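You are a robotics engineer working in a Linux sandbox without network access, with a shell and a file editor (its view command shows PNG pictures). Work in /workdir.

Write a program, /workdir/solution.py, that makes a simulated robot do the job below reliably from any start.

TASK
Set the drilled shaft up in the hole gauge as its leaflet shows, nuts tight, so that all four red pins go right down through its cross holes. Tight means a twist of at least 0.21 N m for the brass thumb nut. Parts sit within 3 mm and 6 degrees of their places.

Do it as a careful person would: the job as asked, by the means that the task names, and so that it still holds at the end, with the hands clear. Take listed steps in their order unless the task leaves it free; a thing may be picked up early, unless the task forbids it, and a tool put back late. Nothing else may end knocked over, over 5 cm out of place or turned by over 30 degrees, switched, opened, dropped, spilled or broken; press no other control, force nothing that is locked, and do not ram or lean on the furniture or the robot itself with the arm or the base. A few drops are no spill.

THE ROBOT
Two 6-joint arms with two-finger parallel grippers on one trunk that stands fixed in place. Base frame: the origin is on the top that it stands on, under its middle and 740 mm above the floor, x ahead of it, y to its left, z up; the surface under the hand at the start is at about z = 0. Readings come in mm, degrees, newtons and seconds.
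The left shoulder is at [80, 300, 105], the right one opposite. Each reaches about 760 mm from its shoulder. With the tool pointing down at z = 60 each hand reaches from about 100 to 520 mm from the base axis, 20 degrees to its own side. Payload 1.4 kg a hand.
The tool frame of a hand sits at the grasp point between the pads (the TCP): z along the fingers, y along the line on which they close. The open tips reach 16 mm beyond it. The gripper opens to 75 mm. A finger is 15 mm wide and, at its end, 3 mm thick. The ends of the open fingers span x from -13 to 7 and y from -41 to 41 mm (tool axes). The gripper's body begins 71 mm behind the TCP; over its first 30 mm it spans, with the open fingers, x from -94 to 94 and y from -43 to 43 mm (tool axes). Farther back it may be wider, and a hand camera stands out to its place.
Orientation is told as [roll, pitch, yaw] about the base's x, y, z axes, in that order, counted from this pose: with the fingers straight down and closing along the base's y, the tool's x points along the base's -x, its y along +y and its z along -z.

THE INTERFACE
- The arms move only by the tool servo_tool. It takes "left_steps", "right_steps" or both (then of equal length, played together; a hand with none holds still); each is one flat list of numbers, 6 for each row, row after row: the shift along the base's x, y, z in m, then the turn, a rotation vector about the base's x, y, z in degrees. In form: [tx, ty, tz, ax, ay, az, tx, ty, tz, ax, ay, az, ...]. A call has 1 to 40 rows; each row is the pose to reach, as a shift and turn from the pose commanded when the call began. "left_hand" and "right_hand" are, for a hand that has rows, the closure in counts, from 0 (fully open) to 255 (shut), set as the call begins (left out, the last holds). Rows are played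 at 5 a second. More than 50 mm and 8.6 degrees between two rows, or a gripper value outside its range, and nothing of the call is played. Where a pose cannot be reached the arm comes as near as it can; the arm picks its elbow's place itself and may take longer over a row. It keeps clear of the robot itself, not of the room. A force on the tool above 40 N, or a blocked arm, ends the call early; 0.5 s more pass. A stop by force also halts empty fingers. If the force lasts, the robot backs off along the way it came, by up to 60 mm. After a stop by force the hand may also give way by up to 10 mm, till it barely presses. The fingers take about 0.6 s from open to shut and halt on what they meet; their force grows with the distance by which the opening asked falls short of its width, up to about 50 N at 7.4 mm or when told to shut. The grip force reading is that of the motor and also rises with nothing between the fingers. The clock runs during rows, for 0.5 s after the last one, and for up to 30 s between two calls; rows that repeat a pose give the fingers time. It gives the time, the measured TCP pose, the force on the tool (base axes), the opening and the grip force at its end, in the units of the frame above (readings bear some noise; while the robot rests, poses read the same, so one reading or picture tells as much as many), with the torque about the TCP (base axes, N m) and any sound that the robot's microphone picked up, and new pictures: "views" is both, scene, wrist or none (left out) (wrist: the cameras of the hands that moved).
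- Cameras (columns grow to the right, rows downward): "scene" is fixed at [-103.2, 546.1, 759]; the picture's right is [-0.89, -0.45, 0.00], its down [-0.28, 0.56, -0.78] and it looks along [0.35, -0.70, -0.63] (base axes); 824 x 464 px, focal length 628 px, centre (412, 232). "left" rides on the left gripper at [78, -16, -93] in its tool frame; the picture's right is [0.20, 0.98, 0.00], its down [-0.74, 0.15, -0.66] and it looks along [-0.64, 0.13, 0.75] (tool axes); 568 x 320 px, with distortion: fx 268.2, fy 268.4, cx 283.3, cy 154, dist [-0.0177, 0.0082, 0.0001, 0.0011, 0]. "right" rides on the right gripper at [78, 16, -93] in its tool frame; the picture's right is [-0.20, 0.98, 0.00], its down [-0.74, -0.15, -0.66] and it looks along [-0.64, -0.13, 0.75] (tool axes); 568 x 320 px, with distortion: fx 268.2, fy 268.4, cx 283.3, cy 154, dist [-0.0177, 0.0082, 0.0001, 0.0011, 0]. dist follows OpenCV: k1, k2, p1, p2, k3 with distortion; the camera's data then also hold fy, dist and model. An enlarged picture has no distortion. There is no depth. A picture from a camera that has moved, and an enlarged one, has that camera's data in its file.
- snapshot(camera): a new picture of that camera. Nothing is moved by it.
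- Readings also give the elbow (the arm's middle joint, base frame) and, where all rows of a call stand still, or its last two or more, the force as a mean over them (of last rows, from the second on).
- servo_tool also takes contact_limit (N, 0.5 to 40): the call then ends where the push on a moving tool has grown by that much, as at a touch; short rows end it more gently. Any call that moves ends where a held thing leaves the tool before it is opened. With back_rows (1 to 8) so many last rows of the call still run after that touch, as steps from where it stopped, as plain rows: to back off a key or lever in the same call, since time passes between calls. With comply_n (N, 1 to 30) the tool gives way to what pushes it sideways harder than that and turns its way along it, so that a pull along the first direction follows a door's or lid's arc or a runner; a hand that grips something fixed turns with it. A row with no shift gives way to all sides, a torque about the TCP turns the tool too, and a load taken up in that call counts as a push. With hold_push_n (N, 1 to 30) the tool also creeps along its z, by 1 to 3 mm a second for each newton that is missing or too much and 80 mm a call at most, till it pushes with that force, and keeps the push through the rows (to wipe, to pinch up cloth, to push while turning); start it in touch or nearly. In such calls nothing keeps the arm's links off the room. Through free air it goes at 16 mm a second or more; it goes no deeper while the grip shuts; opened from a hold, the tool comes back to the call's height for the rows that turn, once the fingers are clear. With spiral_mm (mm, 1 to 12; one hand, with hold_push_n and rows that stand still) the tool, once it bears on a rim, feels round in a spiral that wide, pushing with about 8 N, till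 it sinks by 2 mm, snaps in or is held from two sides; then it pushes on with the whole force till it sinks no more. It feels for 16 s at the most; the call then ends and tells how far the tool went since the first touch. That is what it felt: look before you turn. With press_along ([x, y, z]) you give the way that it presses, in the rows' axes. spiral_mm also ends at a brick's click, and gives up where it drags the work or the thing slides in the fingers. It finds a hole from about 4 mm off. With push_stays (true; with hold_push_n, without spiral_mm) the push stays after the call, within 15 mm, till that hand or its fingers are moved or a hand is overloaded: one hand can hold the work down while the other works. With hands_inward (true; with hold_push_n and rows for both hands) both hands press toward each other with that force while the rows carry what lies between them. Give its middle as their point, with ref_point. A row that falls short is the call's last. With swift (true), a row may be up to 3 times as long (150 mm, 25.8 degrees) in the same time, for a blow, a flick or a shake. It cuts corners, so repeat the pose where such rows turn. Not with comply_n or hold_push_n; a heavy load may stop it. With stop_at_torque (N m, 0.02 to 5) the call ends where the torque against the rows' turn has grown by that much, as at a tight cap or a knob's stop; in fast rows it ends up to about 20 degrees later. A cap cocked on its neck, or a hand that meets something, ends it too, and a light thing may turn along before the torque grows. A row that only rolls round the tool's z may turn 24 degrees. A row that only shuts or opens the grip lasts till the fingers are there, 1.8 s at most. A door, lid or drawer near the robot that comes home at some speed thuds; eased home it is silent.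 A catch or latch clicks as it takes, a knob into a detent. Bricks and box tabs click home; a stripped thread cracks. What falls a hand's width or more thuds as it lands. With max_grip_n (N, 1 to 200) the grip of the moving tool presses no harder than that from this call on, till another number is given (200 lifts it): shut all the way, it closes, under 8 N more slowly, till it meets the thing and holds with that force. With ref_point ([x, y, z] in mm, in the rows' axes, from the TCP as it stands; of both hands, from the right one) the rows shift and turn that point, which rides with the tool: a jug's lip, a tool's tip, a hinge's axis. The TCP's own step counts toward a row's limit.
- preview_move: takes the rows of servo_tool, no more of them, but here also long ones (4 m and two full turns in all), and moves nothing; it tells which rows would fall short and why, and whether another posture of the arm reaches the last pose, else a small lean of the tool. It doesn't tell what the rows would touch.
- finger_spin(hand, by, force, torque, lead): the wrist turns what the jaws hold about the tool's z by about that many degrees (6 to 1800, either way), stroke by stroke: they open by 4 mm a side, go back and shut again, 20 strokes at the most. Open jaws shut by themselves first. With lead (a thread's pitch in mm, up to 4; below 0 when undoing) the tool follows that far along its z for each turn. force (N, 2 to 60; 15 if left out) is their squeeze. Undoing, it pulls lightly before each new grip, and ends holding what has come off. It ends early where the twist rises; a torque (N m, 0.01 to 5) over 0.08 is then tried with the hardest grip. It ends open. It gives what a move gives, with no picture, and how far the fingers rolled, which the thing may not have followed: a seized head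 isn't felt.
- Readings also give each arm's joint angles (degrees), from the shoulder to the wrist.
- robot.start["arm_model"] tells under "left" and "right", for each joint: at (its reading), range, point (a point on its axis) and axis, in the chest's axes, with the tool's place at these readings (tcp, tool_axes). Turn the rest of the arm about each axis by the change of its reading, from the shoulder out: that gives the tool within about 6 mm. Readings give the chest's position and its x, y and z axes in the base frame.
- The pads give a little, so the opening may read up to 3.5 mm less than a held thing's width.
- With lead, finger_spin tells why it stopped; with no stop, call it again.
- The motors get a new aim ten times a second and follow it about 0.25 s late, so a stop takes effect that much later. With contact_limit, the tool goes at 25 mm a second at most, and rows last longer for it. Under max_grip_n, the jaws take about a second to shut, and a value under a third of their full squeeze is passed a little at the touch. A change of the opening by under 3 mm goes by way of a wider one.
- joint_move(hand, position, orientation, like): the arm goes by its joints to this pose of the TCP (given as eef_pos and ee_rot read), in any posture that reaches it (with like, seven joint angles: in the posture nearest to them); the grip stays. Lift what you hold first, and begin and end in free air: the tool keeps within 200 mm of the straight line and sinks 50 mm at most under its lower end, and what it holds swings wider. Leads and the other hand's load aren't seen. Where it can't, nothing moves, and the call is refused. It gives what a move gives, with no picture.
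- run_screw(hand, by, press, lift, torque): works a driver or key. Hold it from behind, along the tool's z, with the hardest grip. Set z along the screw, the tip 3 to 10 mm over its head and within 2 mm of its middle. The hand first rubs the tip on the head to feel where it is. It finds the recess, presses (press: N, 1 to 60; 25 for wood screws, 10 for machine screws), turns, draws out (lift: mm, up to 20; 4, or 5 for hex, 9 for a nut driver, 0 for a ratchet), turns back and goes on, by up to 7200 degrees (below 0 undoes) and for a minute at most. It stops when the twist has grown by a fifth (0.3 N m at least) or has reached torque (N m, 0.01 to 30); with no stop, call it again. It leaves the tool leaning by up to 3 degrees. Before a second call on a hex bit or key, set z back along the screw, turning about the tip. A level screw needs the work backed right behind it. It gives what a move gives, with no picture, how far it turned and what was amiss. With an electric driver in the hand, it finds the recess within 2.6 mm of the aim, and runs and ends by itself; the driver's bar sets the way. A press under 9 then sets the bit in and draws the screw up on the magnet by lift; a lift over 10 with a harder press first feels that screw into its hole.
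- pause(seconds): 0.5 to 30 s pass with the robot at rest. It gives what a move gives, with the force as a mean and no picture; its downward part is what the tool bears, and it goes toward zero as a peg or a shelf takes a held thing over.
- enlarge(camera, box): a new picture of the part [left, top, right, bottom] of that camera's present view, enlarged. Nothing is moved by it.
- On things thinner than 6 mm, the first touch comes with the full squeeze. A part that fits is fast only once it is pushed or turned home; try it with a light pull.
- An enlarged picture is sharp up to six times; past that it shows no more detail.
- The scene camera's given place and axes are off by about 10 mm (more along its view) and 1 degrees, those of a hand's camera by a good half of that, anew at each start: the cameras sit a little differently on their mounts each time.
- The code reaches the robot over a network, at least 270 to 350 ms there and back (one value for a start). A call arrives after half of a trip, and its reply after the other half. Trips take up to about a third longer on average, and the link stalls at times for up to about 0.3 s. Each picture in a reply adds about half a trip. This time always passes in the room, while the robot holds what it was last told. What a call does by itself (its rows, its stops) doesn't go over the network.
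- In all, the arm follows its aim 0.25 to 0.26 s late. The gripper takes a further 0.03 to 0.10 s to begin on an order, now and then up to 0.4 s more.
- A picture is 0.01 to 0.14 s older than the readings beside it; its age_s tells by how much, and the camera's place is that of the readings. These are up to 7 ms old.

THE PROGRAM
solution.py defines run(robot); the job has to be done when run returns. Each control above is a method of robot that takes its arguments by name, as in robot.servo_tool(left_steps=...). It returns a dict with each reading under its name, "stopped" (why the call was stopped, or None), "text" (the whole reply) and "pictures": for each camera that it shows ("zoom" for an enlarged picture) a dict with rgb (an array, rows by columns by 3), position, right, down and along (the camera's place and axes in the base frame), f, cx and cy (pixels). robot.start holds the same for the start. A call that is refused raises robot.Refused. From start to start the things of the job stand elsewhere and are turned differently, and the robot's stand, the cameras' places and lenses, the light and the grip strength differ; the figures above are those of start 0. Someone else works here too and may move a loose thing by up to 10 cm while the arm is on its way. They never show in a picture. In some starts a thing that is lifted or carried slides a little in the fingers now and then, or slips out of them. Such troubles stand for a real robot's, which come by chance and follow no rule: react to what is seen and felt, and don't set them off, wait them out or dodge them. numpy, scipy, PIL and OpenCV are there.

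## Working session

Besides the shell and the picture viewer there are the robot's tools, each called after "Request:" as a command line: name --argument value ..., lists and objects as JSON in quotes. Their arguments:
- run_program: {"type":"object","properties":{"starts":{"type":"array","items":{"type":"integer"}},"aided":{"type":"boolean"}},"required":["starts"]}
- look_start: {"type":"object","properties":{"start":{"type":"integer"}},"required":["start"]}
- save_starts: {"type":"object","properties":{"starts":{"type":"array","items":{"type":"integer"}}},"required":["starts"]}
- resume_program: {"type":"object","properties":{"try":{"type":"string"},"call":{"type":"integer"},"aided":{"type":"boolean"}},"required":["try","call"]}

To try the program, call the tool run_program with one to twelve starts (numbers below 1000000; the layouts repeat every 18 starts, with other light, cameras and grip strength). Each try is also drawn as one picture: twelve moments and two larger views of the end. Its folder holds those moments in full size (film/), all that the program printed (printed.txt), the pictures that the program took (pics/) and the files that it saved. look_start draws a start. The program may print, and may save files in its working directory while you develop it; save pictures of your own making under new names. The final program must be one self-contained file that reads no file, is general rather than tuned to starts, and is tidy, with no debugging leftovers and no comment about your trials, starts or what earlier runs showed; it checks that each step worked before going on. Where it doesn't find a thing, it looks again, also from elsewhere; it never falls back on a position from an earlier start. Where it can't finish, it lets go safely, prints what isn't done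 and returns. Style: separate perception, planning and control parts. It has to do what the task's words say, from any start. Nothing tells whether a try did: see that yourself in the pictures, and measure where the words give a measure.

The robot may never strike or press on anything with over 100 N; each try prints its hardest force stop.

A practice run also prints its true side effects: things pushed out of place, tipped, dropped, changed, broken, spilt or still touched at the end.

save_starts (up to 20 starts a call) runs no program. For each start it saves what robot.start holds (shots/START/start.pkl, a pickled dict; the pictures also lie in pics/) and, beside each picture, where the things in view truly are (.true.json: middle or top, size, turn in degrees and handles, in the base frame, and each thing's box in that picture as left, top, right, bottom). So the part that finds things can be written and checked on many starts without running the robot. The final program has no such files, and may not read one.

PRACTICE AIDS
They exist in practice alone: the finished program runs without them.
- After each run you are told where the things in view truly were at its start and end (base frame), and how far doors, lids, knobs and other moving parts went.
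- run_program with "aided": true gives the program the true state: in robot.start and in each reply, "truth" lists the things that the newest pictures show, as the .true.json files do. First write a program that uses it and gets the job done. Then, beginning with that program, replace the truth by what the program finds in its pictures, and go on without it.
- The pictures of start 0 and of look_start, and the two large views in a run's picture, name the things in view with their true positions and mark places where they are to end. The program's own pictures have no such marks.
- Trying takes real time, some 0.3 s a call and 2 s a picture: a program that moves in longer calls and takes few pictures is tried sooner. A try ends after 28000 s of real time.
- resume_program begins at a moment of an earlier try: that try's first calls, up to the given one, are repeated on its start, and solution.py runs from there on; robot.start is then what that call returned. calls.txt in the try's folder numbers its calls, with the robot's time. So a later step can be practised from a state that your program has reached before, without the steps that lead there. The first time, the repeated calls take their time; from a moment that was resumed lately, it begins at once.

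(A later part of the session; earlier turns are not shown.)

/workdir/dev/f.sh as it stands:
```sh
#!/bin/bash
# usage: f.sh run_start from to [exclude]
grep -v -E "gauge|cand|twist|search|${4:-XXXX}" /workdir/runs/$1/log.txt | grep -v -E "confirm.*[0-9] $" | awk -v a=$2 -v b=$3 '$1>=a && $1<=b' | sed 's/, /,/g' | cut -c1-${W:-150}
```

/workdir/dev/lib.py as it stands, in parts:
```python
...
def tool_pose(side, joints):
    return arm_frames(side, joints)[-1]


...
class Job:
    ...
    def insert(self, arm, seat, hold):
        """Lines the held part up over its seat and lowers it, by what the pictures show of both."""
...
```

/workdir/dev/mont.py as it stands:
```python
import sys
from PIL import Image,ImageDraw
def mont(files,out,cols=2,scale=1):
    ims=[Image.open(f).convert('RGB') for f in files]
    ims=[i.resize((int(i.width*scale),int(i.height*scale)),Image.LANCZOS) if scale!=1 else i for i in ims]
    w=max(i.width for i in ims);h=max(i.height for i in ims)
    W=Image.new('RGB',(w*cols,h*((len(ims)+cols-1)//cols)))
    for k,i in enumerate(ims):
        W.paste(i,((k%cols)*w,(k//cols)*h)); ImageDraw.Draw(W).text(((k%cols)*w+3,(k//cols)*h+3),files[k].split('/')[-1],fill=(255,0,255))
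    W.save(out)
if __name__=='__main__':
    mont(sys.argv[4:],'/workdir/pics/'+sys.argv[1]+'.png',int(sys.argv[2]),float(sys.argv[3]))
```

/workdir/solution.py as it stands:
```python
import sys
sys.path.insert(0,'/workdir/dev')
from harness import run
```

```bash
cd /workdir/dev; W=150 ./f.sh 017_start20 150 640 "load" | head -64
```

```text
 174 MOVE call 60 real 81 vee block 1 right c18 from [ 189. -259.    2.] tilt 16>15 open 66>66 w46 short 0
 179     confirm vee block s0.82 v1.00 [188.4,-261.2,2.0] 158.3 #29
 187     at grip vee block s0.90 v1.00  [-1.3,1.4,-0.7] #30
 190 gripped 45.8 46
 201 DROP vee_block [ 277. -168.  176.]
 204 TROUBLE emulated slip
 312 MOVE call 112 real 160 vee block 1 right c228 from [ 262. -405.   32.] tilt 45>-45 open 66>66 w46 relay [137. -42.  10.]
 337     confirm vee block s0.77 v1.00 [263.2,-405.1,31.9] 158.6 #90
 345     at grip vee block s0.85 v1.00  [-5.7,3.8,5.5] #91
 348     at grip vee block s0.83 v1.00  [-6.2,3.7,6.0] #92
 352     at grip vee block s0.83 v1.00  [-6.8,3.6,5.9] #93
 354 gripped 45.8 46
 384 MOVE call 132 real 266 vee block 1 left c125 from [137. -40.  11.] tilt 2>0 open 66>66 w46 relay [150. -19.  10.]
 399     confirm vee block s0.69 v1.00 [136.9,-40.2,10.3] 177.7 #96
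 408     at grip vee block s0.70 v1.00  [-1.3,-0.7,1.0] #97
 410 gripped 46.0 46
 435 MOVE call 148 real 291 vee block 1 right c68 from [149. -21.   9.] tilt -45>45 open 66>66 w46 short 0
 450     confirm vee block s0.69 v1.00 [148.7,-20.5,10.5] 159.4 #100
 459     at grip vee block s0.77 v1.00  [2.0,0.7,1.0] #101
 461 gripped 45.7 46
 479   sight vee block 1 [[2.5,-0.9,17.6],[2.6,-0.9,17.9]] cmd [0.6,-1.8,21.3] F [0.1,0.0,0.0] w 45.7
 483   sight vee block 1 [[0.6,-1.1,9.4],[0.5,-1.1,9.8]] cmd [0.4,-0.8,10.9] F [-0.1,0.5,-1.7] w 45.7
 487   sight vee block 1 [[2.0,-1.1,9.6],[1.9,-1.1,9.9]] cmd [1.3,-0.8,10.9] F [-1.6,0.5,-2.2] w 45.7
 491   sight vee block 1 [[0.5,-0.5,12.6],[0.5,-0.5,12.6]] cmd [0.5,-0.2,12.9] F [-2.2,0.3,-2.4] w 45.7
 496   sight vee block 1 [[-2.7,0.9,10.1],[-2.7,0.9,9.8]] cmd [-1.0,-0.8,2.8] F [0.2,-0.1,0.8] w 45.7
 506   sight vee block 1 [[-2.5,1.4,9.8],[-2.7,1.4,9.9]] cmd [0.5,0.5,0.3] F [-0.8,-1.1,1.3] w 45.7
 516   sight vee block 1 [[-3.5,1.2,10.1],[-3.5,1.2,10.0]] cmd [0.6,0.5,-0.0] F [-1.8,-0.9,0.5] w 45.7
 520   sight vee block 1 [[0.3,-0.2,14.1],[0.2,-0.2,14.1]] cmd [0.1,-0.0,15.2] F [-0.5,-0.7,-2.1] w 45.7
 524   sight vee block 1 [[0.1,0.2,14.0],[0.1,0.2,14.0]] cmd [0.0,0.1,13.8] F [-2.2,0.8,-2.1] w 45.7
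 529   sight vee block 1 [[-2.6,1.5,10.3],[-2.5,1.5,9.9]] cmd [-0.1,-0.3,4.3] F [-2.8,-0.7,1.7] w 45.7
 539   sight vee block 1 [[-4.0,1.8,10.1],[-4.0,1.8,10.0]] cmd [0.1,0.1,0.4] F [-2.6,-0.4,0.6] w 45.7
 549   sight vee block 1 [[-4.0,0.5,9.9],[-3.9,0.5,9.9]] cmd [-0.2,-0.2,0.1] F [-1.4,-0.6,0.4] w 45.7
 553   sight vee block 1 [[-0.4,-0.1,14.8],[-0.4,-0.1,15.0]] cmd [-0.5,-0.4,14.9] F [-1.8,0.2,-2.3] w 45.7
 558   sight vee block 1 [[-0.1,-0.0,13.0],[-0.1,-0.0,13.1]] cmd [-0.3,-0.1,13.2] F [-0.1,0.6,-1.3] w 45.7
 562   sight vee block 1 [[-1.8,1.0,9.9],[-1.8,1.0,9.7]] cmd [-0.0,0.0,3.2] F [-0.1,-0.5,0.7] w 45.7
 572   sight vee block 1 [[-2.9,0.8,9.8],[-2.9,0.8,9.8]] cmd [1.2,0.7,0.2] F [-1.7,-1.0,1.3] w 45.7
 582   sight vee block 1 [[-3.7,0.7,10.1],[-3.6,0.7,10.0]] cmd [-0.6,-0.1,-0.1] F [-1.2,0.1,1.4] w 45.7
 587   sight vee block 1 [[0.1,-0.4,16.3],[0.1,-0.4,16.3]] cmd [0.1,0.1,15.3] F [-1.5,0.0,-1.4] w 45.7
 591   sight vee block 1 [[-0.1,-1.6,12.8],[0.0,-1.6,12.8]] cmd [-0.1,-1.4,13.1] F [0.0,0.0,-2.5] w 45.7
 595   sight vee block 1 [[0.2,1.1,14.1],[0.2,1.1,14.0]] cmd [0.3,0.9,13.9] F [-0.4,-0.4,-1.7] w 45.7
 599   sight vee block 1 [[-0.1,1.6,14.3],[-0.1,1.6,14.3]] cmd [0.0,1.1,14.1] F [0.1,0.3,-2.5] w 45.7
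 604   sight vee block 1 [[0.2,-1.2,12.8],[0.2,-1.2,12.9]] cmd [-0.1,-1.0,13.0] F [0.2,0.4,-1.4] w 45.7
 608   sight vee block 1 [[-0.1,-0.4,13.5],[-0.1,-0.4,13.6]] cmd [0.0,-0.2,13.6] F [-1.5,-0.3,-1.3] w 45.7
 612   sight vee block 1 [[-2.8,1.9,9.9],[-2.7,1.9,9.8]] cmd [-0.3,-0.2,3.9] F [0.0,-0.4,1.4] w 45.7
 622   sight vee block 1 [[-3.3,2.2,10.1],[-3.4,2.2,10.0]] cmd [0.3,0.6,0.2] F [1.1,-0.6,2.6] w 45.7
 633   sight vee block 1 [[-3.9,1.2,10.1],[-3.8,1.2,10.0]] cmd [0.4,0.1,-0.1] F [-2.9,-0.4,-0.1] w 45.7
 637   sight vee block 1 [[-0.8,0.0,15.0],[-0.8,0.0,15.2]] cmd [-0.0,-0.0,15.4] F [0.3,0.1,-1.6] w 45.7
 637 TROUBLE the vee block 1 does not go into its seat
```

```bash
cd /workdir/runs/017_start20; awk '$1>=524 && $1<=529' log.txt | cut -c1-100; grep -E "MOVE" log.txt | sed -n 4,12p | cut -c1-130; ls film; python3 /workdir/dev/mont.py a 1 0.9 ov/091.jpg ov/119.jpg ov/120.jpg
```

```text
 524     load vee block s0.61 v0.77  [-0.0, -0.0, 0.0, 0.0, -0.0, 0.0] #119
 524     gauge  s0.87 v0.32  [0.1, -0.0, 0.0, 0.1, -0.0, -0.0] #120
 524   sight vee block 1 [[0.1, 0.2, 14.0], [0.1, 0.2, 14.0]] cmd [0.0, 0.1, 13.8] F [-2.2, 0.8, -2.
 529     load vee block s0.61 v0.77  [-0.0, -0.0, -0.0, -0.0, -0.0, -0.0] #121
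 529     gauge  s0.90 v0.32  [0.1, 0.3, -0.3, -0.0, 0.0, -0.0] #122
 529   sight vee block 1 [[-2.6, 1.5, 10.3], [-2.5, 1.5, 9.9]] cmd [-0.1, -0.3, 4.3] F [-2.8, -0.7, 
 435 MOVE call 148 real 291 vee block 1 right c68 from [149. -21.   9.] tilt -45>45 open 66>66 w46 short 0
 667 MOVE call 228 real 435 vee block 1 right c113 from [152. -32.  10.] tilt -45>45 open 66>66 w46 relay [ 325. -384.    0.]
 716 MOVE call 244 real 460 vee block 2 right c15 from [ 324. -388.    1.] tilt 1>0 open 66>66 w46 short 0
 917 MOVE call 315 real 602 vee block 1 right c9 from [160.  62.  -1.] tilt 1>0 open 66>66 w46 short 0
 967 MOVE call 339 real 629 vee block 2 left c37 from [151. -36.   1.] tilt 0>0 open 40>27 w20 short 0
1165 MOVE call 410 real 762 vee block 2 right c38 from [150.  14.  -1.] tilt 0>0 open 40>27 w20 short 0
1380 MOVE call 487 real 913 vee block 2 left c41 from [149. -33.   0.] tilt 0>0 open 66>66 w46 short 0
1432 MOVE call 504 real 939 vee block 2 left c38 from [151.  15.  -1.] tilt 1>0 open 66>66 w46 short 0
1634 MOVE call 580 real 1089 vee block 2 right c61 from [151.  13.  -1.] tilt -29>-30 open 66>66 w46 short 0
00_0s.png
01_91s.png
02_157s.png
03_337s.png
04_656s.png
05_913s.png
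06_1260s.png
07_1550s.png
08_2131s.png
09_2910s.png
10_3228s.png
11_3711s.png
```

View /workdir/pics/a.png

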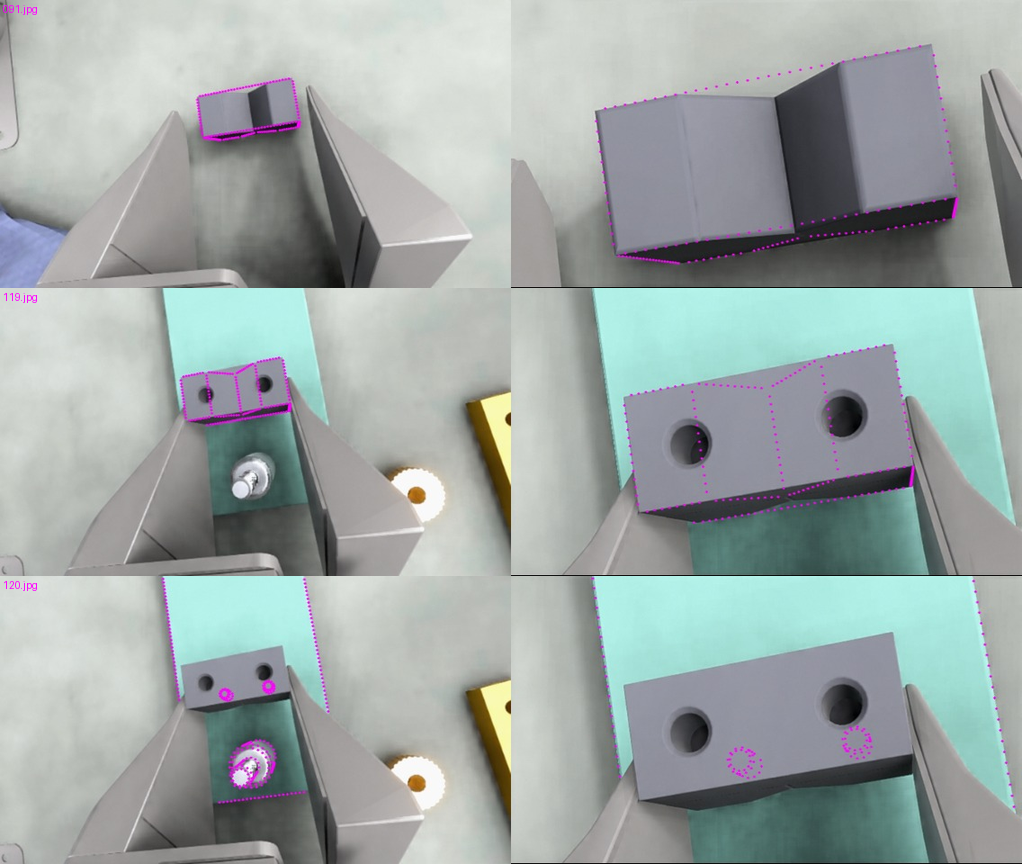

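```bash
cd /workdir/runs/017_start20; python3 - <<'E'
import pickle,numpy as np,sys
sys.path.insert(0,'/workdir/dev')
from lib import *
np.set_printoptions(precision=1,suppress=True,linewidth=200)
P=pickle.load(open('plays.pkl','rb'))
for p in P:
    if 330<p[0]<356: print(round(p[0]),p[1:5],p[5],p[5]-p[6],tool_pose(p[1],p[6])[:3,3],tool_pose(p[1],p[6])[:3,2])
E
grep -E "cand vee" log.txt | awk '$1>200 && $1<313' | grep -v "s0.[0-4]" | cut -c1-100; python3 -c "
import cv2
im=cv2.imread('film/03_337s.png');print(im.shape);cv2.imwrite('/workdir/pics/a.png',cv2.resize(im[0:300,200:560],None,fx=2.2,fy=2.2,interpolation=cv2.INTER_CUBIC))"
```

```text
337 ('right', 35, 'follow', 'dropping') [-55.5  35.1  95.8  85.9  68.4  24.4] [-0.1  0.4 -0.4  0.3 -0.   0.6] [ 254.5 -445.2   52.5] [-0.   0.7 -0.7]
341 ('right', 14, 'glide', 'settle') [-53.5  36.8  98.7  83.7  68.2  26.6] [-0.  -0.  -0.1 -0.   0.1  0. ] [ 256.6 -430.7   37.3] [-0.   0.7 -0.7]
345 ('right', 15, 'glide', 'pick') [-51.8  36.2 104.3  78.2  67.1  28.1] [ 0.4  1.   0.4 -1.9 -0.6 -0.4] [ 253.4 -415.1   28.6] [-0.1  0.7 -0.7]
348 ('right', 8, 'glide', 'pick') [-51.9  36.4 103.9  78.3  66.9  27.7] [ 0.1  1.   0.4 -2.1 -0.8 -0.5] [ 253.8 -414.6   29.2] [-0.1  0.7 -0.7]
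352 ('right', 8, 'glide', 'pick') [-51.8  36.4 104.   78.2  66.9  27.8] [ 0.2  0.8  0.5 -2.4 -0.6 -0.3] [ 254.1 -414.    29.6] [-0.1  0.7 -0.7]
354 ('right', 3, 'grip', 'pick') [-51.8  36.4 104.   78.2  66.9  27.8] [ 0.3  0.9  0.4 -2.5 -0.4 -0.3] [ 253.8 -413.5   30.4] [-0.1  0.7 -0.7]
 312     cand vee block s0.87 v1.00 [262.0, -405.8, 1.2] 0.54 #85
 312     cand vee block s0.64 v1.00 [251.9, -404.6, 23.5] 0.53 #87
 312     cand vee block s0.87 v1.00 [261.7, -405.4, 31.5] 0.54 #88
(400, 640, 3)
```

View /workdir/pics/a.png

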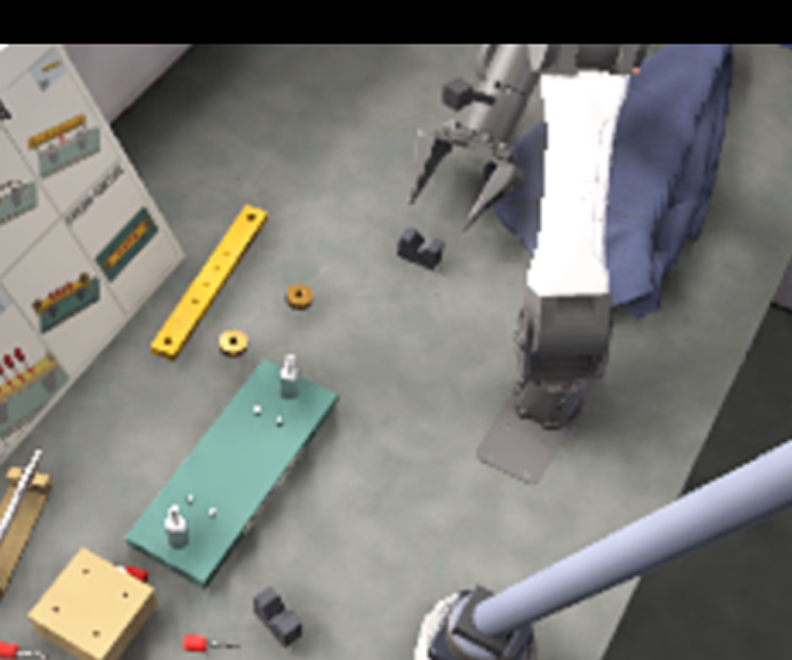

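```bash
cd /workdir; ls; ls dev dev/src; wc -l dev/src/*.py; cat dev/drops.txt; cat dev/sol.sh; cat dev/build.py
```

```text
dev
pics
runs
shots
solution.py
start0
dev:
__pycache__
baseobs.pkl
build.py
dbg.py
drops.txt
e1.py
e2.py
e3.py
e4.py
ed.py
exp.py
f.sh
final.py
finger.pkl
finger2.pkl
harness.py
kin.py
kin0.py
lg.sh
lib.py
mont.py
self.pkl
self3.pkl
self6.pkl
sol.sh
src
src_013
src_015
t_arm.py
t_arm2.py
t_base.py
t_col.py
t_det.py
t_finger.py
t_finger0.py
t_finger2.py
t_g.py
t_p2.py
t_p3.py
t_p4.py
t_parts.py
t_plan.py
t_r.py
t_r2.py
t_r3.py
t_self.py
t_self2.py
t_self3.py
t_self4.py
t_self5.py
t_self6.py
t_self7.py
t_show.py
truth.py

dev/src:
00_head.py
10_geometry.py
20_shape.py
25_hand.py
30_parts.py
40_bench.py
50_routes.py
55_plan.py
60_control.py
70_job.py
    20 dev/src/00_head.py
   161 dev/src/10_geometry.py
   330 dev/src/20_shape.py
   155 dev/src/25_hand.py
   182 dev/src/30_parts.py
   350 dev/src/40_bench.py
   200 dev/src/50_routes.py
   211 dev/src/55_plan.py
   145 dev/src/60_control.py
   482 dev/src/70_job.py
  2236 total
vee_block shaft bar thumb_nut pin
#!/bin/bash
cd /workdir/dev; python3 build.py
if [ -z "$1" ]; then L="from harness import run"; else L="import harness; run=harness.resume('/workdir/runs/$1/state_$2.pkl')"; fi
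printf "import sys\nsys.path.insert(0,'/workdir/dev')\n$L\n" > /workdir/solution.py
cd /workdir; python3 -c "import solution"
import glob,sys,re
src=''.join(open(f).read() for f in sorted(glob.glob('/workdir/dev/src/*.py'))).rstrip()+'\n'
open('/workdir/dev/lib.py','w').write(src)
final=''.join(l for l in src.splitlines(True) if '#DEV' not in l)
open('/workdir/dev/final.py','w').write(final)
```

```bash
cd /workdir/dev/src; cat 00_head.py 10_geometry.py 20_shape.py
```

```text
"""Sets the drilled shaft up in the hole gauge, in the order of its leaflet.

Lengths are in mm and angles in degrees, unless a name says otherwise. A pose is a 4 x 4 matrix.
"""
import copy
import functools
import itertools
from collections import Counter, namedtuple

import cv2
import numpy as np
from scipy.optimize import least_squares
from scipy.spatial import ConvexHull
from scipy.spatial.transform import Rotation

cv2.setNumThreads(1)

TRACE = []  #DEV
def trace(*a):  #DEV
    for f in TRACE: f(*a)  #DEV

# ======================================================================================
# Geometry and kinematics
# ======================================================================================

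X, Y, Z = np.eye(3)
DOWN = np.diag([-1.0, 1.0, -1.0])       # tool axes with the fingers straight down
JOINT_LOW = np.array([-148.0, -88.0, 2.0, -88.0, 2.0, -118.0])
JOINT_HIGH = np.array([173.0, 118.0, 175.0, 88.0, 178.0, 118.0])
SIDE = {"right": 1, "left": -1}


def rot_x(angle):
    c, s = np.cos(np.radians(angle)), np.sin(np.radians(angle))
    return np.array([[1, 0, 0], [0, c, -s], [0, s, c]])


def rot_y(angle):
    c, s = np.cos(np.radians(angle)), np.sin(np.radians(angle))
    return np.array([[c, 0, s], [0, 1, 0], [-s, 0, c]])


def rot_z(angle):
    c, s = np.cos(np.radians(angle)), np.sin(np.radians(angle))
    return np.array([[c, -s, 0], [s, c, 0], [0, 0, 1]])


def turn(vector):
    """The rotation matrix of a rotation vector."""
    return cv2.Rodrigues(np.radians(np.asarray(vector, float)))[0]


def turn_vector(rotation):
    return Rotation.from_matrix(rotation).as_rotvec(degrees=True)


def unit(vector):
    vector = np.asarray(vector, float)
    return vector / np.maximum(np.linalg.norm(vector, axis=-1, keepdims=True), 1e-12)


def norm(vector):
    return float(np.linalg.norm(vector))


def ramp(value, low, high):
    return np.clip((value - low) / (high - low), 0, 1)


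def angle_between(a, b):
    return float(np.degrees(np.arccos(np.clip(unit(a) @ unit(b), -1, 1))))


def swing(a, b):
    """The smallest rotation that takes direction a to direction b."""
    axis = np.cross(a, b)
    if norm(axis) < 1e-9:
        axis = np.cross(a, X if abs(unit(a)[0]) < 0.9 else Y)
    return turn(unit(axis) * angle_between(a, b))


def heading(vector):
    return float(np.degrees(np.arctan2(vector[1], vector[0])))


def pose(position=(0, 0, 0), rotation=None):
    result = np.eye(4)
    result[:3, 3] = position
    if rotation is not None:
        result[:3, :3] = rotation
    return result


def inverse(frame):
    return pose(-frame[:3, :3].T @ frame[:3, 3], frame[:3, :3].T)


def carry(frame, points):
    """Points given in a frame, as seen from that frame's parent."""
    return np.asarray(points, float) @ frame[:3, :3].T + frame[:3, 3]


def shifted(frame, shift):
    return pose(shift) @ frame


def small_move(move):
    """The pose of six numbers: a shift, then a rotation vector."""
    return pose(move[:3], turn(move[3:]))


def as_move(frame):
    return np.r_[frame[:3, 3], turn_vector(frame[:3, :3])]


def blend(a, b, share):
    change = turn_vector(b[:3, :3] @ a[:3, :3].T)
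    return pose(a[:3, 3] + share * (b[:3, 3] - a[:3, 3]), turn(share * change) @ a[:3, :3])


def spread(shift, angle, frame=None):
    """Covariance of a small move with these deviations along and about the axes of frame."""
    result = np.diag(np.r_[np.broadcast_to(shift, 3), np.broadcast_to(angle, 3)] ** 2.0)
    return result if frame is None else carry_spread(frame, result)


def carry_spread(frame, covariance):
    """A covariance of small moves of frame, told in the axes of that frame's parent."""
    rotation, (x, y, z) = frame[:3, :3], np.radians(frame[:3, 3])
    adjoint = np.zeros((6, 6))
    adjoint[:3, :3] = adjoint[3:, 3:] = rotation
    adjoint[:3, 3:] = np.array([[0, -z, y], [z, 0, -x], [-y, x, 0]]) @ rotation
    return adjoint @ covariance @ adjoint.T


def line_distances(points, a, b):
    shares = np.clip((points - a) @ (b - a) / norm(b - a) ** 2, 0, 1)
    return np.linalg.norm(points - a - np.multiply.outer(shares, b - a), axis=-1)


def arm_frames(side, joints):
    """Poses of the shoulder, the elbow, the wrist's two joints and the tool."""
    sign = SIDE[side]
    rotation = rot_z(sign * joints[0])
    position = np.array([60.0, -300.0 * sign, 105.0]) + 20 * rotation[:, 0]
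    frames = []
    for step, link in ((rot_y(joints[1]), (0, 0, 264)), (rot_y(joints[2] - 90), (245, 0, 60)),
                       (rot_y(joints[3] - 90), (0, 0, -74)),
                       (rot_x(sign * (90 - joints[4])) @ rot_z(-sign * joints[5]), (-44, 0, -166.3))):
        rotation = rotation @ step
        frames.append(pose(position, rotation))
        position = position + rotation @ link
    return frames + [pose(position, rotation @ DOWN)]


def tool_pose(side, joints):
    return arm_frames(side, joints)[-1]


def solve_joints(side, tool):
    """The six joint angles for a tool pose, elbow up; None where the arm is too short."""
    sign = SIDE[side]
    wrist = carry(tool, (-44, 0, -166.3)) - (60, -300 * sign, 105)
    base = heading(wrist)
    m = rot_z(-base) @ tool[:3, :3] @ DOWN
    pitch, lean, roll = np.degrees([np.arctan2(m[0, 2], m[2, 2]), -np.arcsin(np.clip(m[1, 2], -1, 1)),
                                    np.arctan2(m[1, 0], m[1, 1])])
    ahead, _, up = rot_z(-base) @ wrist - 20 * X + rot_y(pitch) @ (74 * Z)
    upper, fore = 264.0, np.hypot(245, 60)
    cosine = (ahead ** 2 + up ** 2 - upper ** 2 - fore ** 2) / (2 * upper * fore)
    if abs(cosine) > 1:
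        return None
    bend = np.arccos(cosine)
    shoulder = np.degrees(np.arctan2(ahead, up) - np.arctan2(fore * np.sin(bend), upper + fore * cosine))
    elbow = np.degrees(bend + np.arctan2(60, 245))
    return np.array([sign * base, shoulder, elbow, pitch - shoulder - elbow + 180, 90 - sign * lean, -sign * roll])


def joint_margin(joints):
    return float(min((joints - JOINT_LOW).min(), (JOINT_HIGH - joints).min()))


# ======================================================================================
# Perception: shapes, pictures and the fitting of shapes to edges
# ======================================================================================

def hues(colours):
    """Red less green and green less blue, in hundredths of the brightness."""
    r, g, b = np.moveaxis(colours, -1, 0)
    return 100 * (r - g) / (r + g + b + 30), 100 * (g - b) / (r + g + b + 30)


def teal(colours):
    return ramp(-hues(colours)[0], 2.5, 8)


def red(colours):
    warm, yellowish = hues(colours)
    return ramp(warm - np.abs(yellowish), 5, 13)


def yellow(colours):
    return ramp(hues(colours)[1], 1.5, 6)


def wood(colours):
    return ramp(hues(colours)[1], 1.2, 3.5)


def unwooden(colours):
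    return 1 - wood(colours)


def slate(colours):
    warm, yellowish = hues(colours)
    return ramp(-yellowish, 0.8, 2.2) * ramp(warm, -6, -3)


def brass(colours):
    bright = ramp(colours.mean(-1) / np.median(colours.mean(-1)), 1.15, 1.4)
    return np.maximum(yellow(colours), bright * (1 - teal(colours)))


def gleam(colours):
    """Narrow streaks of a picture that are brighter than what lies beside them."""
    return ramp(cv2.morphologyEx(colours.mean(-1), cv2.MORPH_TOPHAT, np.ones((15, 15))), 8, 30)


def lit(colours):
    return ramp(colours.mean(-1), 40, 120)


OUTLINE_TINTS = [None, teal, red, yellow, lit]


class Shape:
    """The edges that a rigid thing shows, and the convex solids with which it hides others."""

    def __init__(self, tint=None, pitch=2.0, roughness=0.4):
        self.tint, self.pitch, self.roughness = OUTLINE_TINTS.index(tint), pitch, roughness
        self.creases = np.empty((0, 14))    # point, tangent, two face normals, weight, tint
        self.cones, self.solids, self.corners = [], [], np.empty((0, 3))

    def add(self, points, tangents, normal_a, normal_b, weight, tinted):
        columns = [np.broadcast_to(c, points.shape) for c in (points, tangents, normal_a, normal_b)]
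        flags = np.broadcast_to([weight, tinted * self.tint], (len(points), 2))
        self.creases = np.vstack([self.creases, np.hstack(columns + [flags])])

    def _shares(self, length, least=2):
        count = max(least, int(length / self.pitch + 0.37))
        return (np.arange(count)[:, None] + 0.5) / count

    def edge(self, a, b, normal_a, normal_b, weight=1.0):
        a, b = np.asarray(a, float), np.asarray(b, float)
        trim = min(0.8 / norm(b - a), 0.2)
        shares = trim + (1 - 2 * trim) * self._shares(norm(b - a))
        self.add(a + shares * (b - a), unit(b - a), unit(normal_a), unit(normal_b), weight, True)

    def ring(self, frame, radius, height, normal_a, normal_b, weight=1.0, tinted=False):
        """A circle about frame's z; its faces' normals are given as (radial, axial)."""
        angles = 2 * np.pi * self._shares(2 * np.pi * radius, 12)
        radial = np.cos(angles) * frame[:3, 0] + np.sin(angles) * frame[:3, 1]
        axis = frame[:3, 2]
        normals = [unit(n[0] * radial + n[1] * axis) for n in (normal_a, normal_b)]
        self.add(frame[:3, 3] + radius * radial + height * axis, np.cross(axis, radial), *normals, weight, tinted)

    def solid(self, corners):
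        corners = np.asarray(corners, float)
        planes = ConvexHull(corners).equations
        self.solids.append(planes[np.unique(planes.round(4), axis=0, return_index=True)[1]])
        self.corners = np.vstack([self.corners, corners])

    def prism(self, frame, outline, low, high, weight=1.0):
        """Edges of an anticlockwise outline drawn out along frame's z."""
        outline = np.asarray(outline, float)
        axis = frame[:3, 2]
        bottom, top = (carry(frame, np.c_[outline, np.full(len(outline), h)]) for h in (low, high))
        normals = unit(np.cross(np.roll(bottom, -1, axis=0) - bottom, axis))
        for i in range(len(outline)):
            self.edge(bottom[i - 1], bottom[i], normals[i - 1], -axis, weight)
            self.edge(top[i - 1], top[i], normals[i - 1], axis, weight)
            self.edge(bottom[i], top[i], normals[i - 1], normals[i], weight)

    def block(self, low, high, foot=1.0):
        """A box; foot weighs its lower edges, which shadows blur where it stands on something."""
        first = len(self.creases)
        self.prism(pose(), [(low[0], low[1]), (high[0], low[1]), (high[0], high[1]), (low[0], high[1])],
                   low[2], high[2])
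        added = self.creases[first:]
        added[added[:, 2] < low[2] + 0.01, 12] *= foot
        self.solid(list(itertools.product(*zip(low, high))))

    def lathe(self, frame, profile, weight=1.0, tinted=False):
        """A body of revolution; the profile runs upward as (radius, height) from axis to axis."""
        profile = np.asarray(profile, float)
        steps = np.diff(profile, axis=0)
        normals = unit(np.c_[steps[:, 1], -steps[:, 0]])
        for i, (radius, height) in enumerate(profile[1:-1]):
            hollow = steps[i, 0] * steps[i + 1, 1] < steps[i, 1] * steps[i + 1, 0]
            self.ring(frame, radius, height, normals[i], normals[i + 1], weight * (0.3 if hollow else 1),
                      tinted and not hollow)
        angles = np.radians(np.arange(0, 360, 30.0))
        for (r0, z0), (r1, z1) in zip(profile[:-1], profile[1:]):
            if z1 - z0 > 1.6:
                self.cones.append((frame, r0, z0, r1, z1, weight, tinted * self.tint))
                self.solid(carry(frame, [(r * np.cos(a), r * np.sin(a), z)
                                         for r, z in ((max(r0, 0.1), z0), (max(r1, 0.1), z1)) for a in angles]))

    def join(self, other, frame):
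        creases = other.creases.copy()
        creases[:, :12] = (creases[:, :12].reshape(-1, 3) @ frame[:3, :3].T).reshape(-1, 12)
        creases[:, :3] += frame[:3, 3]
        self.creases = np.vstack([self.creases, creases])
        self.cones += [(frame @ cone[0],) + cone[1:] for cone in other.cones]
        self.solids += [planes @ inverse(frame) for planes in other.solids]
        self.corners = np.vstack([self.corners, carry(frame, other.corners)])

    def edges_from(self, eye):
        """Rows of point, tangent, outward direction, weight and the tint that ends there."""
        c = self.creases
        view = unit(eye - c[:, :3])
        facing = np.c_[np.sum(view * c[:, 6:9], 1), np.sum(view * c[:, 9:12], 1)]
        outline = facing.min(1) < 0.02
        rows = [np.c_[c[:, :6], c[:, 6:9] + c[:, 9:12], c[:, 12] * np.where(outline, 1, 0.5),
                      c[:, 13] * outline][facing.max(1) > 0.02]]
        for frame, r0, z0, r1, z1, weight, tint in self.cones:
            ex, ey, ez = carry(inverse(frame), eye)
            cosine = (r0 + (r1 - r0) / (z1 - z0) * (ez - z0)) / max(np.hypot(ex, ey), 1e-6)
            if abs(cosine) >= 1:
                continue
            shares = 0.05 + 0.9 * self._shares(z1 - z0)
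            for angle in np.arctan2(ey, ex) + np.array([-1, 1]) * np.arccos(cosine):
                radial = np.cos(angle) * frame[:3, 0] + np.sin(angle) * frame[:3, 1]
                a, b = (frame[:3, 3] + r * radial + z * frame[:3, 2] for r, z in ((r0, z0), (r1, z1)))
                rest = np.r_[unit(b - a), radial, weight, tint]
                rows.append(np.c_[a + shares * (b - a), np.tile(rest, (len(shares), 1))])
        return np.vstack(rows)

    def hides(self, eye, points, margin):
        """Which points (in the shape's own frame) lie behind it, grown by margin, as seen from eye."""
        hidden = np.zeros(len(points), bool)
        rays = points - eye
        for planes in self.solids:
            rate = rays @ planes[:, :3].T
            rate[np.abs(rate) < 1e-9] = 1e-9
            share = (margin - planes[:, 3] - planes[:, :3] @ eye) / rate
            enter = np.where(rate < 0, share, 0).max(1)
            hidden |= enter < np.where(rate > 0, share, 1).min(1)
        return hidden


class Picture:
    """A picture with its lens; points are given in the camera's axes (right, down, along)."""

    def __init__(self, data, cast=np.ones(3)):
        self.rgb = np.minimum(np.asarray(data["rgb"])[..., :3] / cast, 255 / max(cast)).astype(np.float32)
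        self.size = np.array(self.rgb.shape[1::-1])
        self.focal = np.array([data["f"], data.get("fy", data["f"])], float)
        self.centre = np.array([data["cx"], data["cy"]], float) - 0.5
        self.dist = np.asarray(data.get("dist", np.zeros(5)), float)

    def colour_cast(self):
        """The camera's colour gains, taking most of the picture for grey."""
        pixels = cv2.blur(self.rgb, (5, 5)).reshape(-1, 3)
        pixels = pixels[(pixels.min(1) > 25) & (pixels.max(1) < 245)]
        return np.median(pixels / pixels.mean(1, keepdims=True), axis=0)

    def _distort(self, flat):
        k1, k2, p1, p2, k3 = self.dist
        x, y = flat[..., 0], flat[..., 1]
        r2 = np.minimum(x * x + y * y, 3.0)
        scale = 1 + r2 * (k1 + r2 * (k2 + r2 * k3))
        return np.stack([x * scale + 2 * p1 * x * y + p2 * (r2 + 2 * x * x),
                         y * scale + p1 * (r2 + 2 * y * y) + 2 * p2 * x * y], -1)

    def project(self, points):
        points = np.asarray(points, float)
        flat = np.clip(points[..., :2] / np.maximum(points[..., 2:], 1e-3), -9, 9)
        return self._distort(flat) * self.focal + self.centre

    def rays(self, pixels):
        flat = bent = (np.asarray(pixels, float) - self.centre) / self.focal
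        for _ in range(3):
            flat = flat + bent - self._distort(flat)
        return np.concatenate([flat, np.ones_like(flat[..., :1])], -1)

    def contains(self, pixels, border=0):
        return np.all((pixels >= border) & (pixels <= self.size - 1 - border), axis=-1)

    def sample(self, pixels):
        pixels = np.asarray(pixels, np.float32)
        return cv2.remap(self.rgb, pixels[..., 0], pixels[..., 1], cv2.INTER_LINEAR, borderMode=cv2.BORDER_REPLICATE)


def mean_picture(pictures):
    mean = copy.copy(pictures[0])
    mean.rgb = np.mean([picture.rgb for picture in pictures], axis=0)
    return mean


class Fit:
    """A shape's pose, the share and the weight of its edges that a picture bears out, and the share in sight."""

    def __init__(self, place, score=0.0, support=0.0, seen=0.0):
        self.pose, self.score, self.support, self.seen = place, score, support, seen

    @property
    def merit(self):
        return self.support * self.score


class EdgeMatches:
    """For the visible edge points of a shape, the strongest picture edges across each of them."""

    CANDIDATES = 3

    def __init__(self, shape, place, pictures, covers, reach):
        eye = inverse(place)[:3, 3]
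        edges = shape.edges_from(eye)
        points = carry(place, edges[:, :3])
        free = ~shape.hides(eye, edges[:, :3], -0.3) & (points[:, 2] > 15)
        total = max(edges[free, 9].sum(), 1e-6)
        for cover, cover_place, margin in covers:
            back = inverse(cover_place)
            free[free] = ~cover.hides(back[:3, 3], carry(back, points[free]), margin)
        parts = []
        for picture in sorted(pictures, key=lambda p: -p.focal[0]):
            inside = free & picture.contains(picture.project(points), 3)
            if inside.any():
                parts.append(self._search(place, picture, edges[inside], reach))
                free &= ~inside
        self.count = sum(len(part[0]) for part in parts)
        if self.count:
            (self.points, self.planes, self.offsets, self.strengths, self.weights, self.scales,
             self.spans) = (np.concatenate(column) for column in zip(*parts))
            self.seen = self.weights.sum() / total

    def _search(self, place, picture, edges, reach):
        points = carry(place, edges[:, :3])
        pixels = picture.project(points)
        along = unit(picture.project(carry(place, edges[:, :3] + 0.1 * edges[:, 3:6])) - pixels)
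        across = along[:, ::-1] * (-1, 1)
        outward = picture.project(carry(place, edges[:, :3] + 0.1 * edges[:, 6:9])) - pixels
        across *= np.where(np.sum(across * outward, 1) < 0, -1, 1)[:, None]
        scales = picture.focal[0] / points[:, 2]
        span = float(np.clip(reach * np.median(scales), 2.0, 120.0))
        step = max(0.5, span / 30)
        offsets = step * np.arange(-int(span / step) - 5, int(span / step) + 6)
        lines = pixels[:, None] + offsets[:, None] * across[:, None]
        colours = sum(picture.sample(lines + side * along[:, None]) for side in (-1.2, 0, 1.2)) / 3
        change = np.zeros(colours.shape[:2], np.float32)
        change[:, 2:-2] = np.linalg.norm(colours[:, 4:] + colours[:, 3:-1] - colours[:, 1:-3] - colours[:, :-4], axis=2)
        strength = change / (change + 30 + 0.15 * colours.mean(2))
        strength *= change > 9
        for index in np.unique(edges[edges[:, 10] > 0, 10]):
            rows = edges[:, 10] == index
            tint = OUTLINE_TINTS[int(index)](colours[rows])
            drop = (tint[:, :-10] + tint[:, 2:-8] - tint[:, 8:-2] - tint[:, 10:]) / 2
            strength[rows, 5:-5] *= np.clip(0.15 + 1.5 * drop, 0.03, 1)
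        middle = change[:, 5:-5]
        before, after = change[:, 4:-6], change[:, 6:-4]
        peaks = np.where((middle >= before) & (middle > after) & picture.contains(lines[:, 5:-5], 1),
                         strength[:, 5:-5], 0)
        best = np.argsort(-peaks, axis=1)[:, :self.CANDIDATES]
        fraction = 0.5 * (before - after) / np.minimum(before - 2 * middle + after, -1e-6)
        found = offsets[5:-5][best] + step * np.clip(np.take_along_axis(fraction, best, 1), -1, 1)
        # Each search line is turned into a plane through the eye, so that residuals need no lens.
        planes = unit(np.cross(points, edges[:, 3:6] @ place[:3, :3].T))
        per_pixel = np.sum(planes * (picture.rays(pixels + across) - picture.rays(pixels)), 1)
        planes /= np.where(np.abs(per_pixel) < 1e-9, 1e-9, per_pixel)[:, None]
        return (edges[:, :3], planes, found, np.take_along_axis(peaks, best, 1), edges[:, 9], scales,
                np.full(len(edges), span))

    def linearise(self, place):
        """Offsets of the shape's edges along the search lines, and their change with a small move."""
        points = carry(place, self.points)
        now = np.sum(self.planes * points, 1) / points[:, 2]
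        slope = ((self.planes - now[:, None] * Z) / points[:, 2:]) @ place[:3, :3]
        return now, np.c_[slope, np.radians(np.cross(self.points, slope))]

    def weigh(self, now, width):
        """Residuals to the likeliest candidates, and the belief in each of them."""
        misses = self.offsets - now[:, None]
        likely = self.strengths / (1 + (misses / width[:, None]) ** 2) ** 2
        best = likely.argmax(1)[:, None]
        return np.take_along_axis(misses, best, 1)[:, 0], likely.max(1)


def fit_shape(shape, guess, covariance, pictures, covers=(), reaches=(4, 2, 1, 0.5), begin=None):
    """Moves a shape from its guessed pose before the camera onto the edges in the pictures.

    covers lists (shape, pose, margin) of what may hide it; reaches are the search distances by round.
    """
    place = guess if begin is None else begin
    prior = np.linalg.inv(covariance)
    for reach in reaches:
        matches = EdgeMatches(shape, place, pictures, covers, reach)
        if matches.count < 6:
            return Fit(guess)
        for share in (0.8, 0.55, 0.35, 0.25):
            now, slopes = matches.linearise(place)
            width = np.maximum(share * matches.spans, 0.7)
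            misses, belief = matches.weigh(now, width)
            weights = matches.weights * belief / (width ** 2 + (0.15 * matches.scales) ** 2)
            information = slopes.T @ (slopes * weights[:, None]) + prior
            pull = slopes.T @ (weights * misses) - prior @ as_move(inverse(guess) @ place)
            place = place @ small_move(np.linalg.solve(information, pull))
    belief = matches.weigh(matches.linearise(place)[0], np.maximum(1.2, shape.roughness * matches.scales))[1]
    support = float(matches.weights @ np.minimum(belief / 0.4, 1))
    return Fit(place, support / matches.weights.sum(), support, matches.seen)
```

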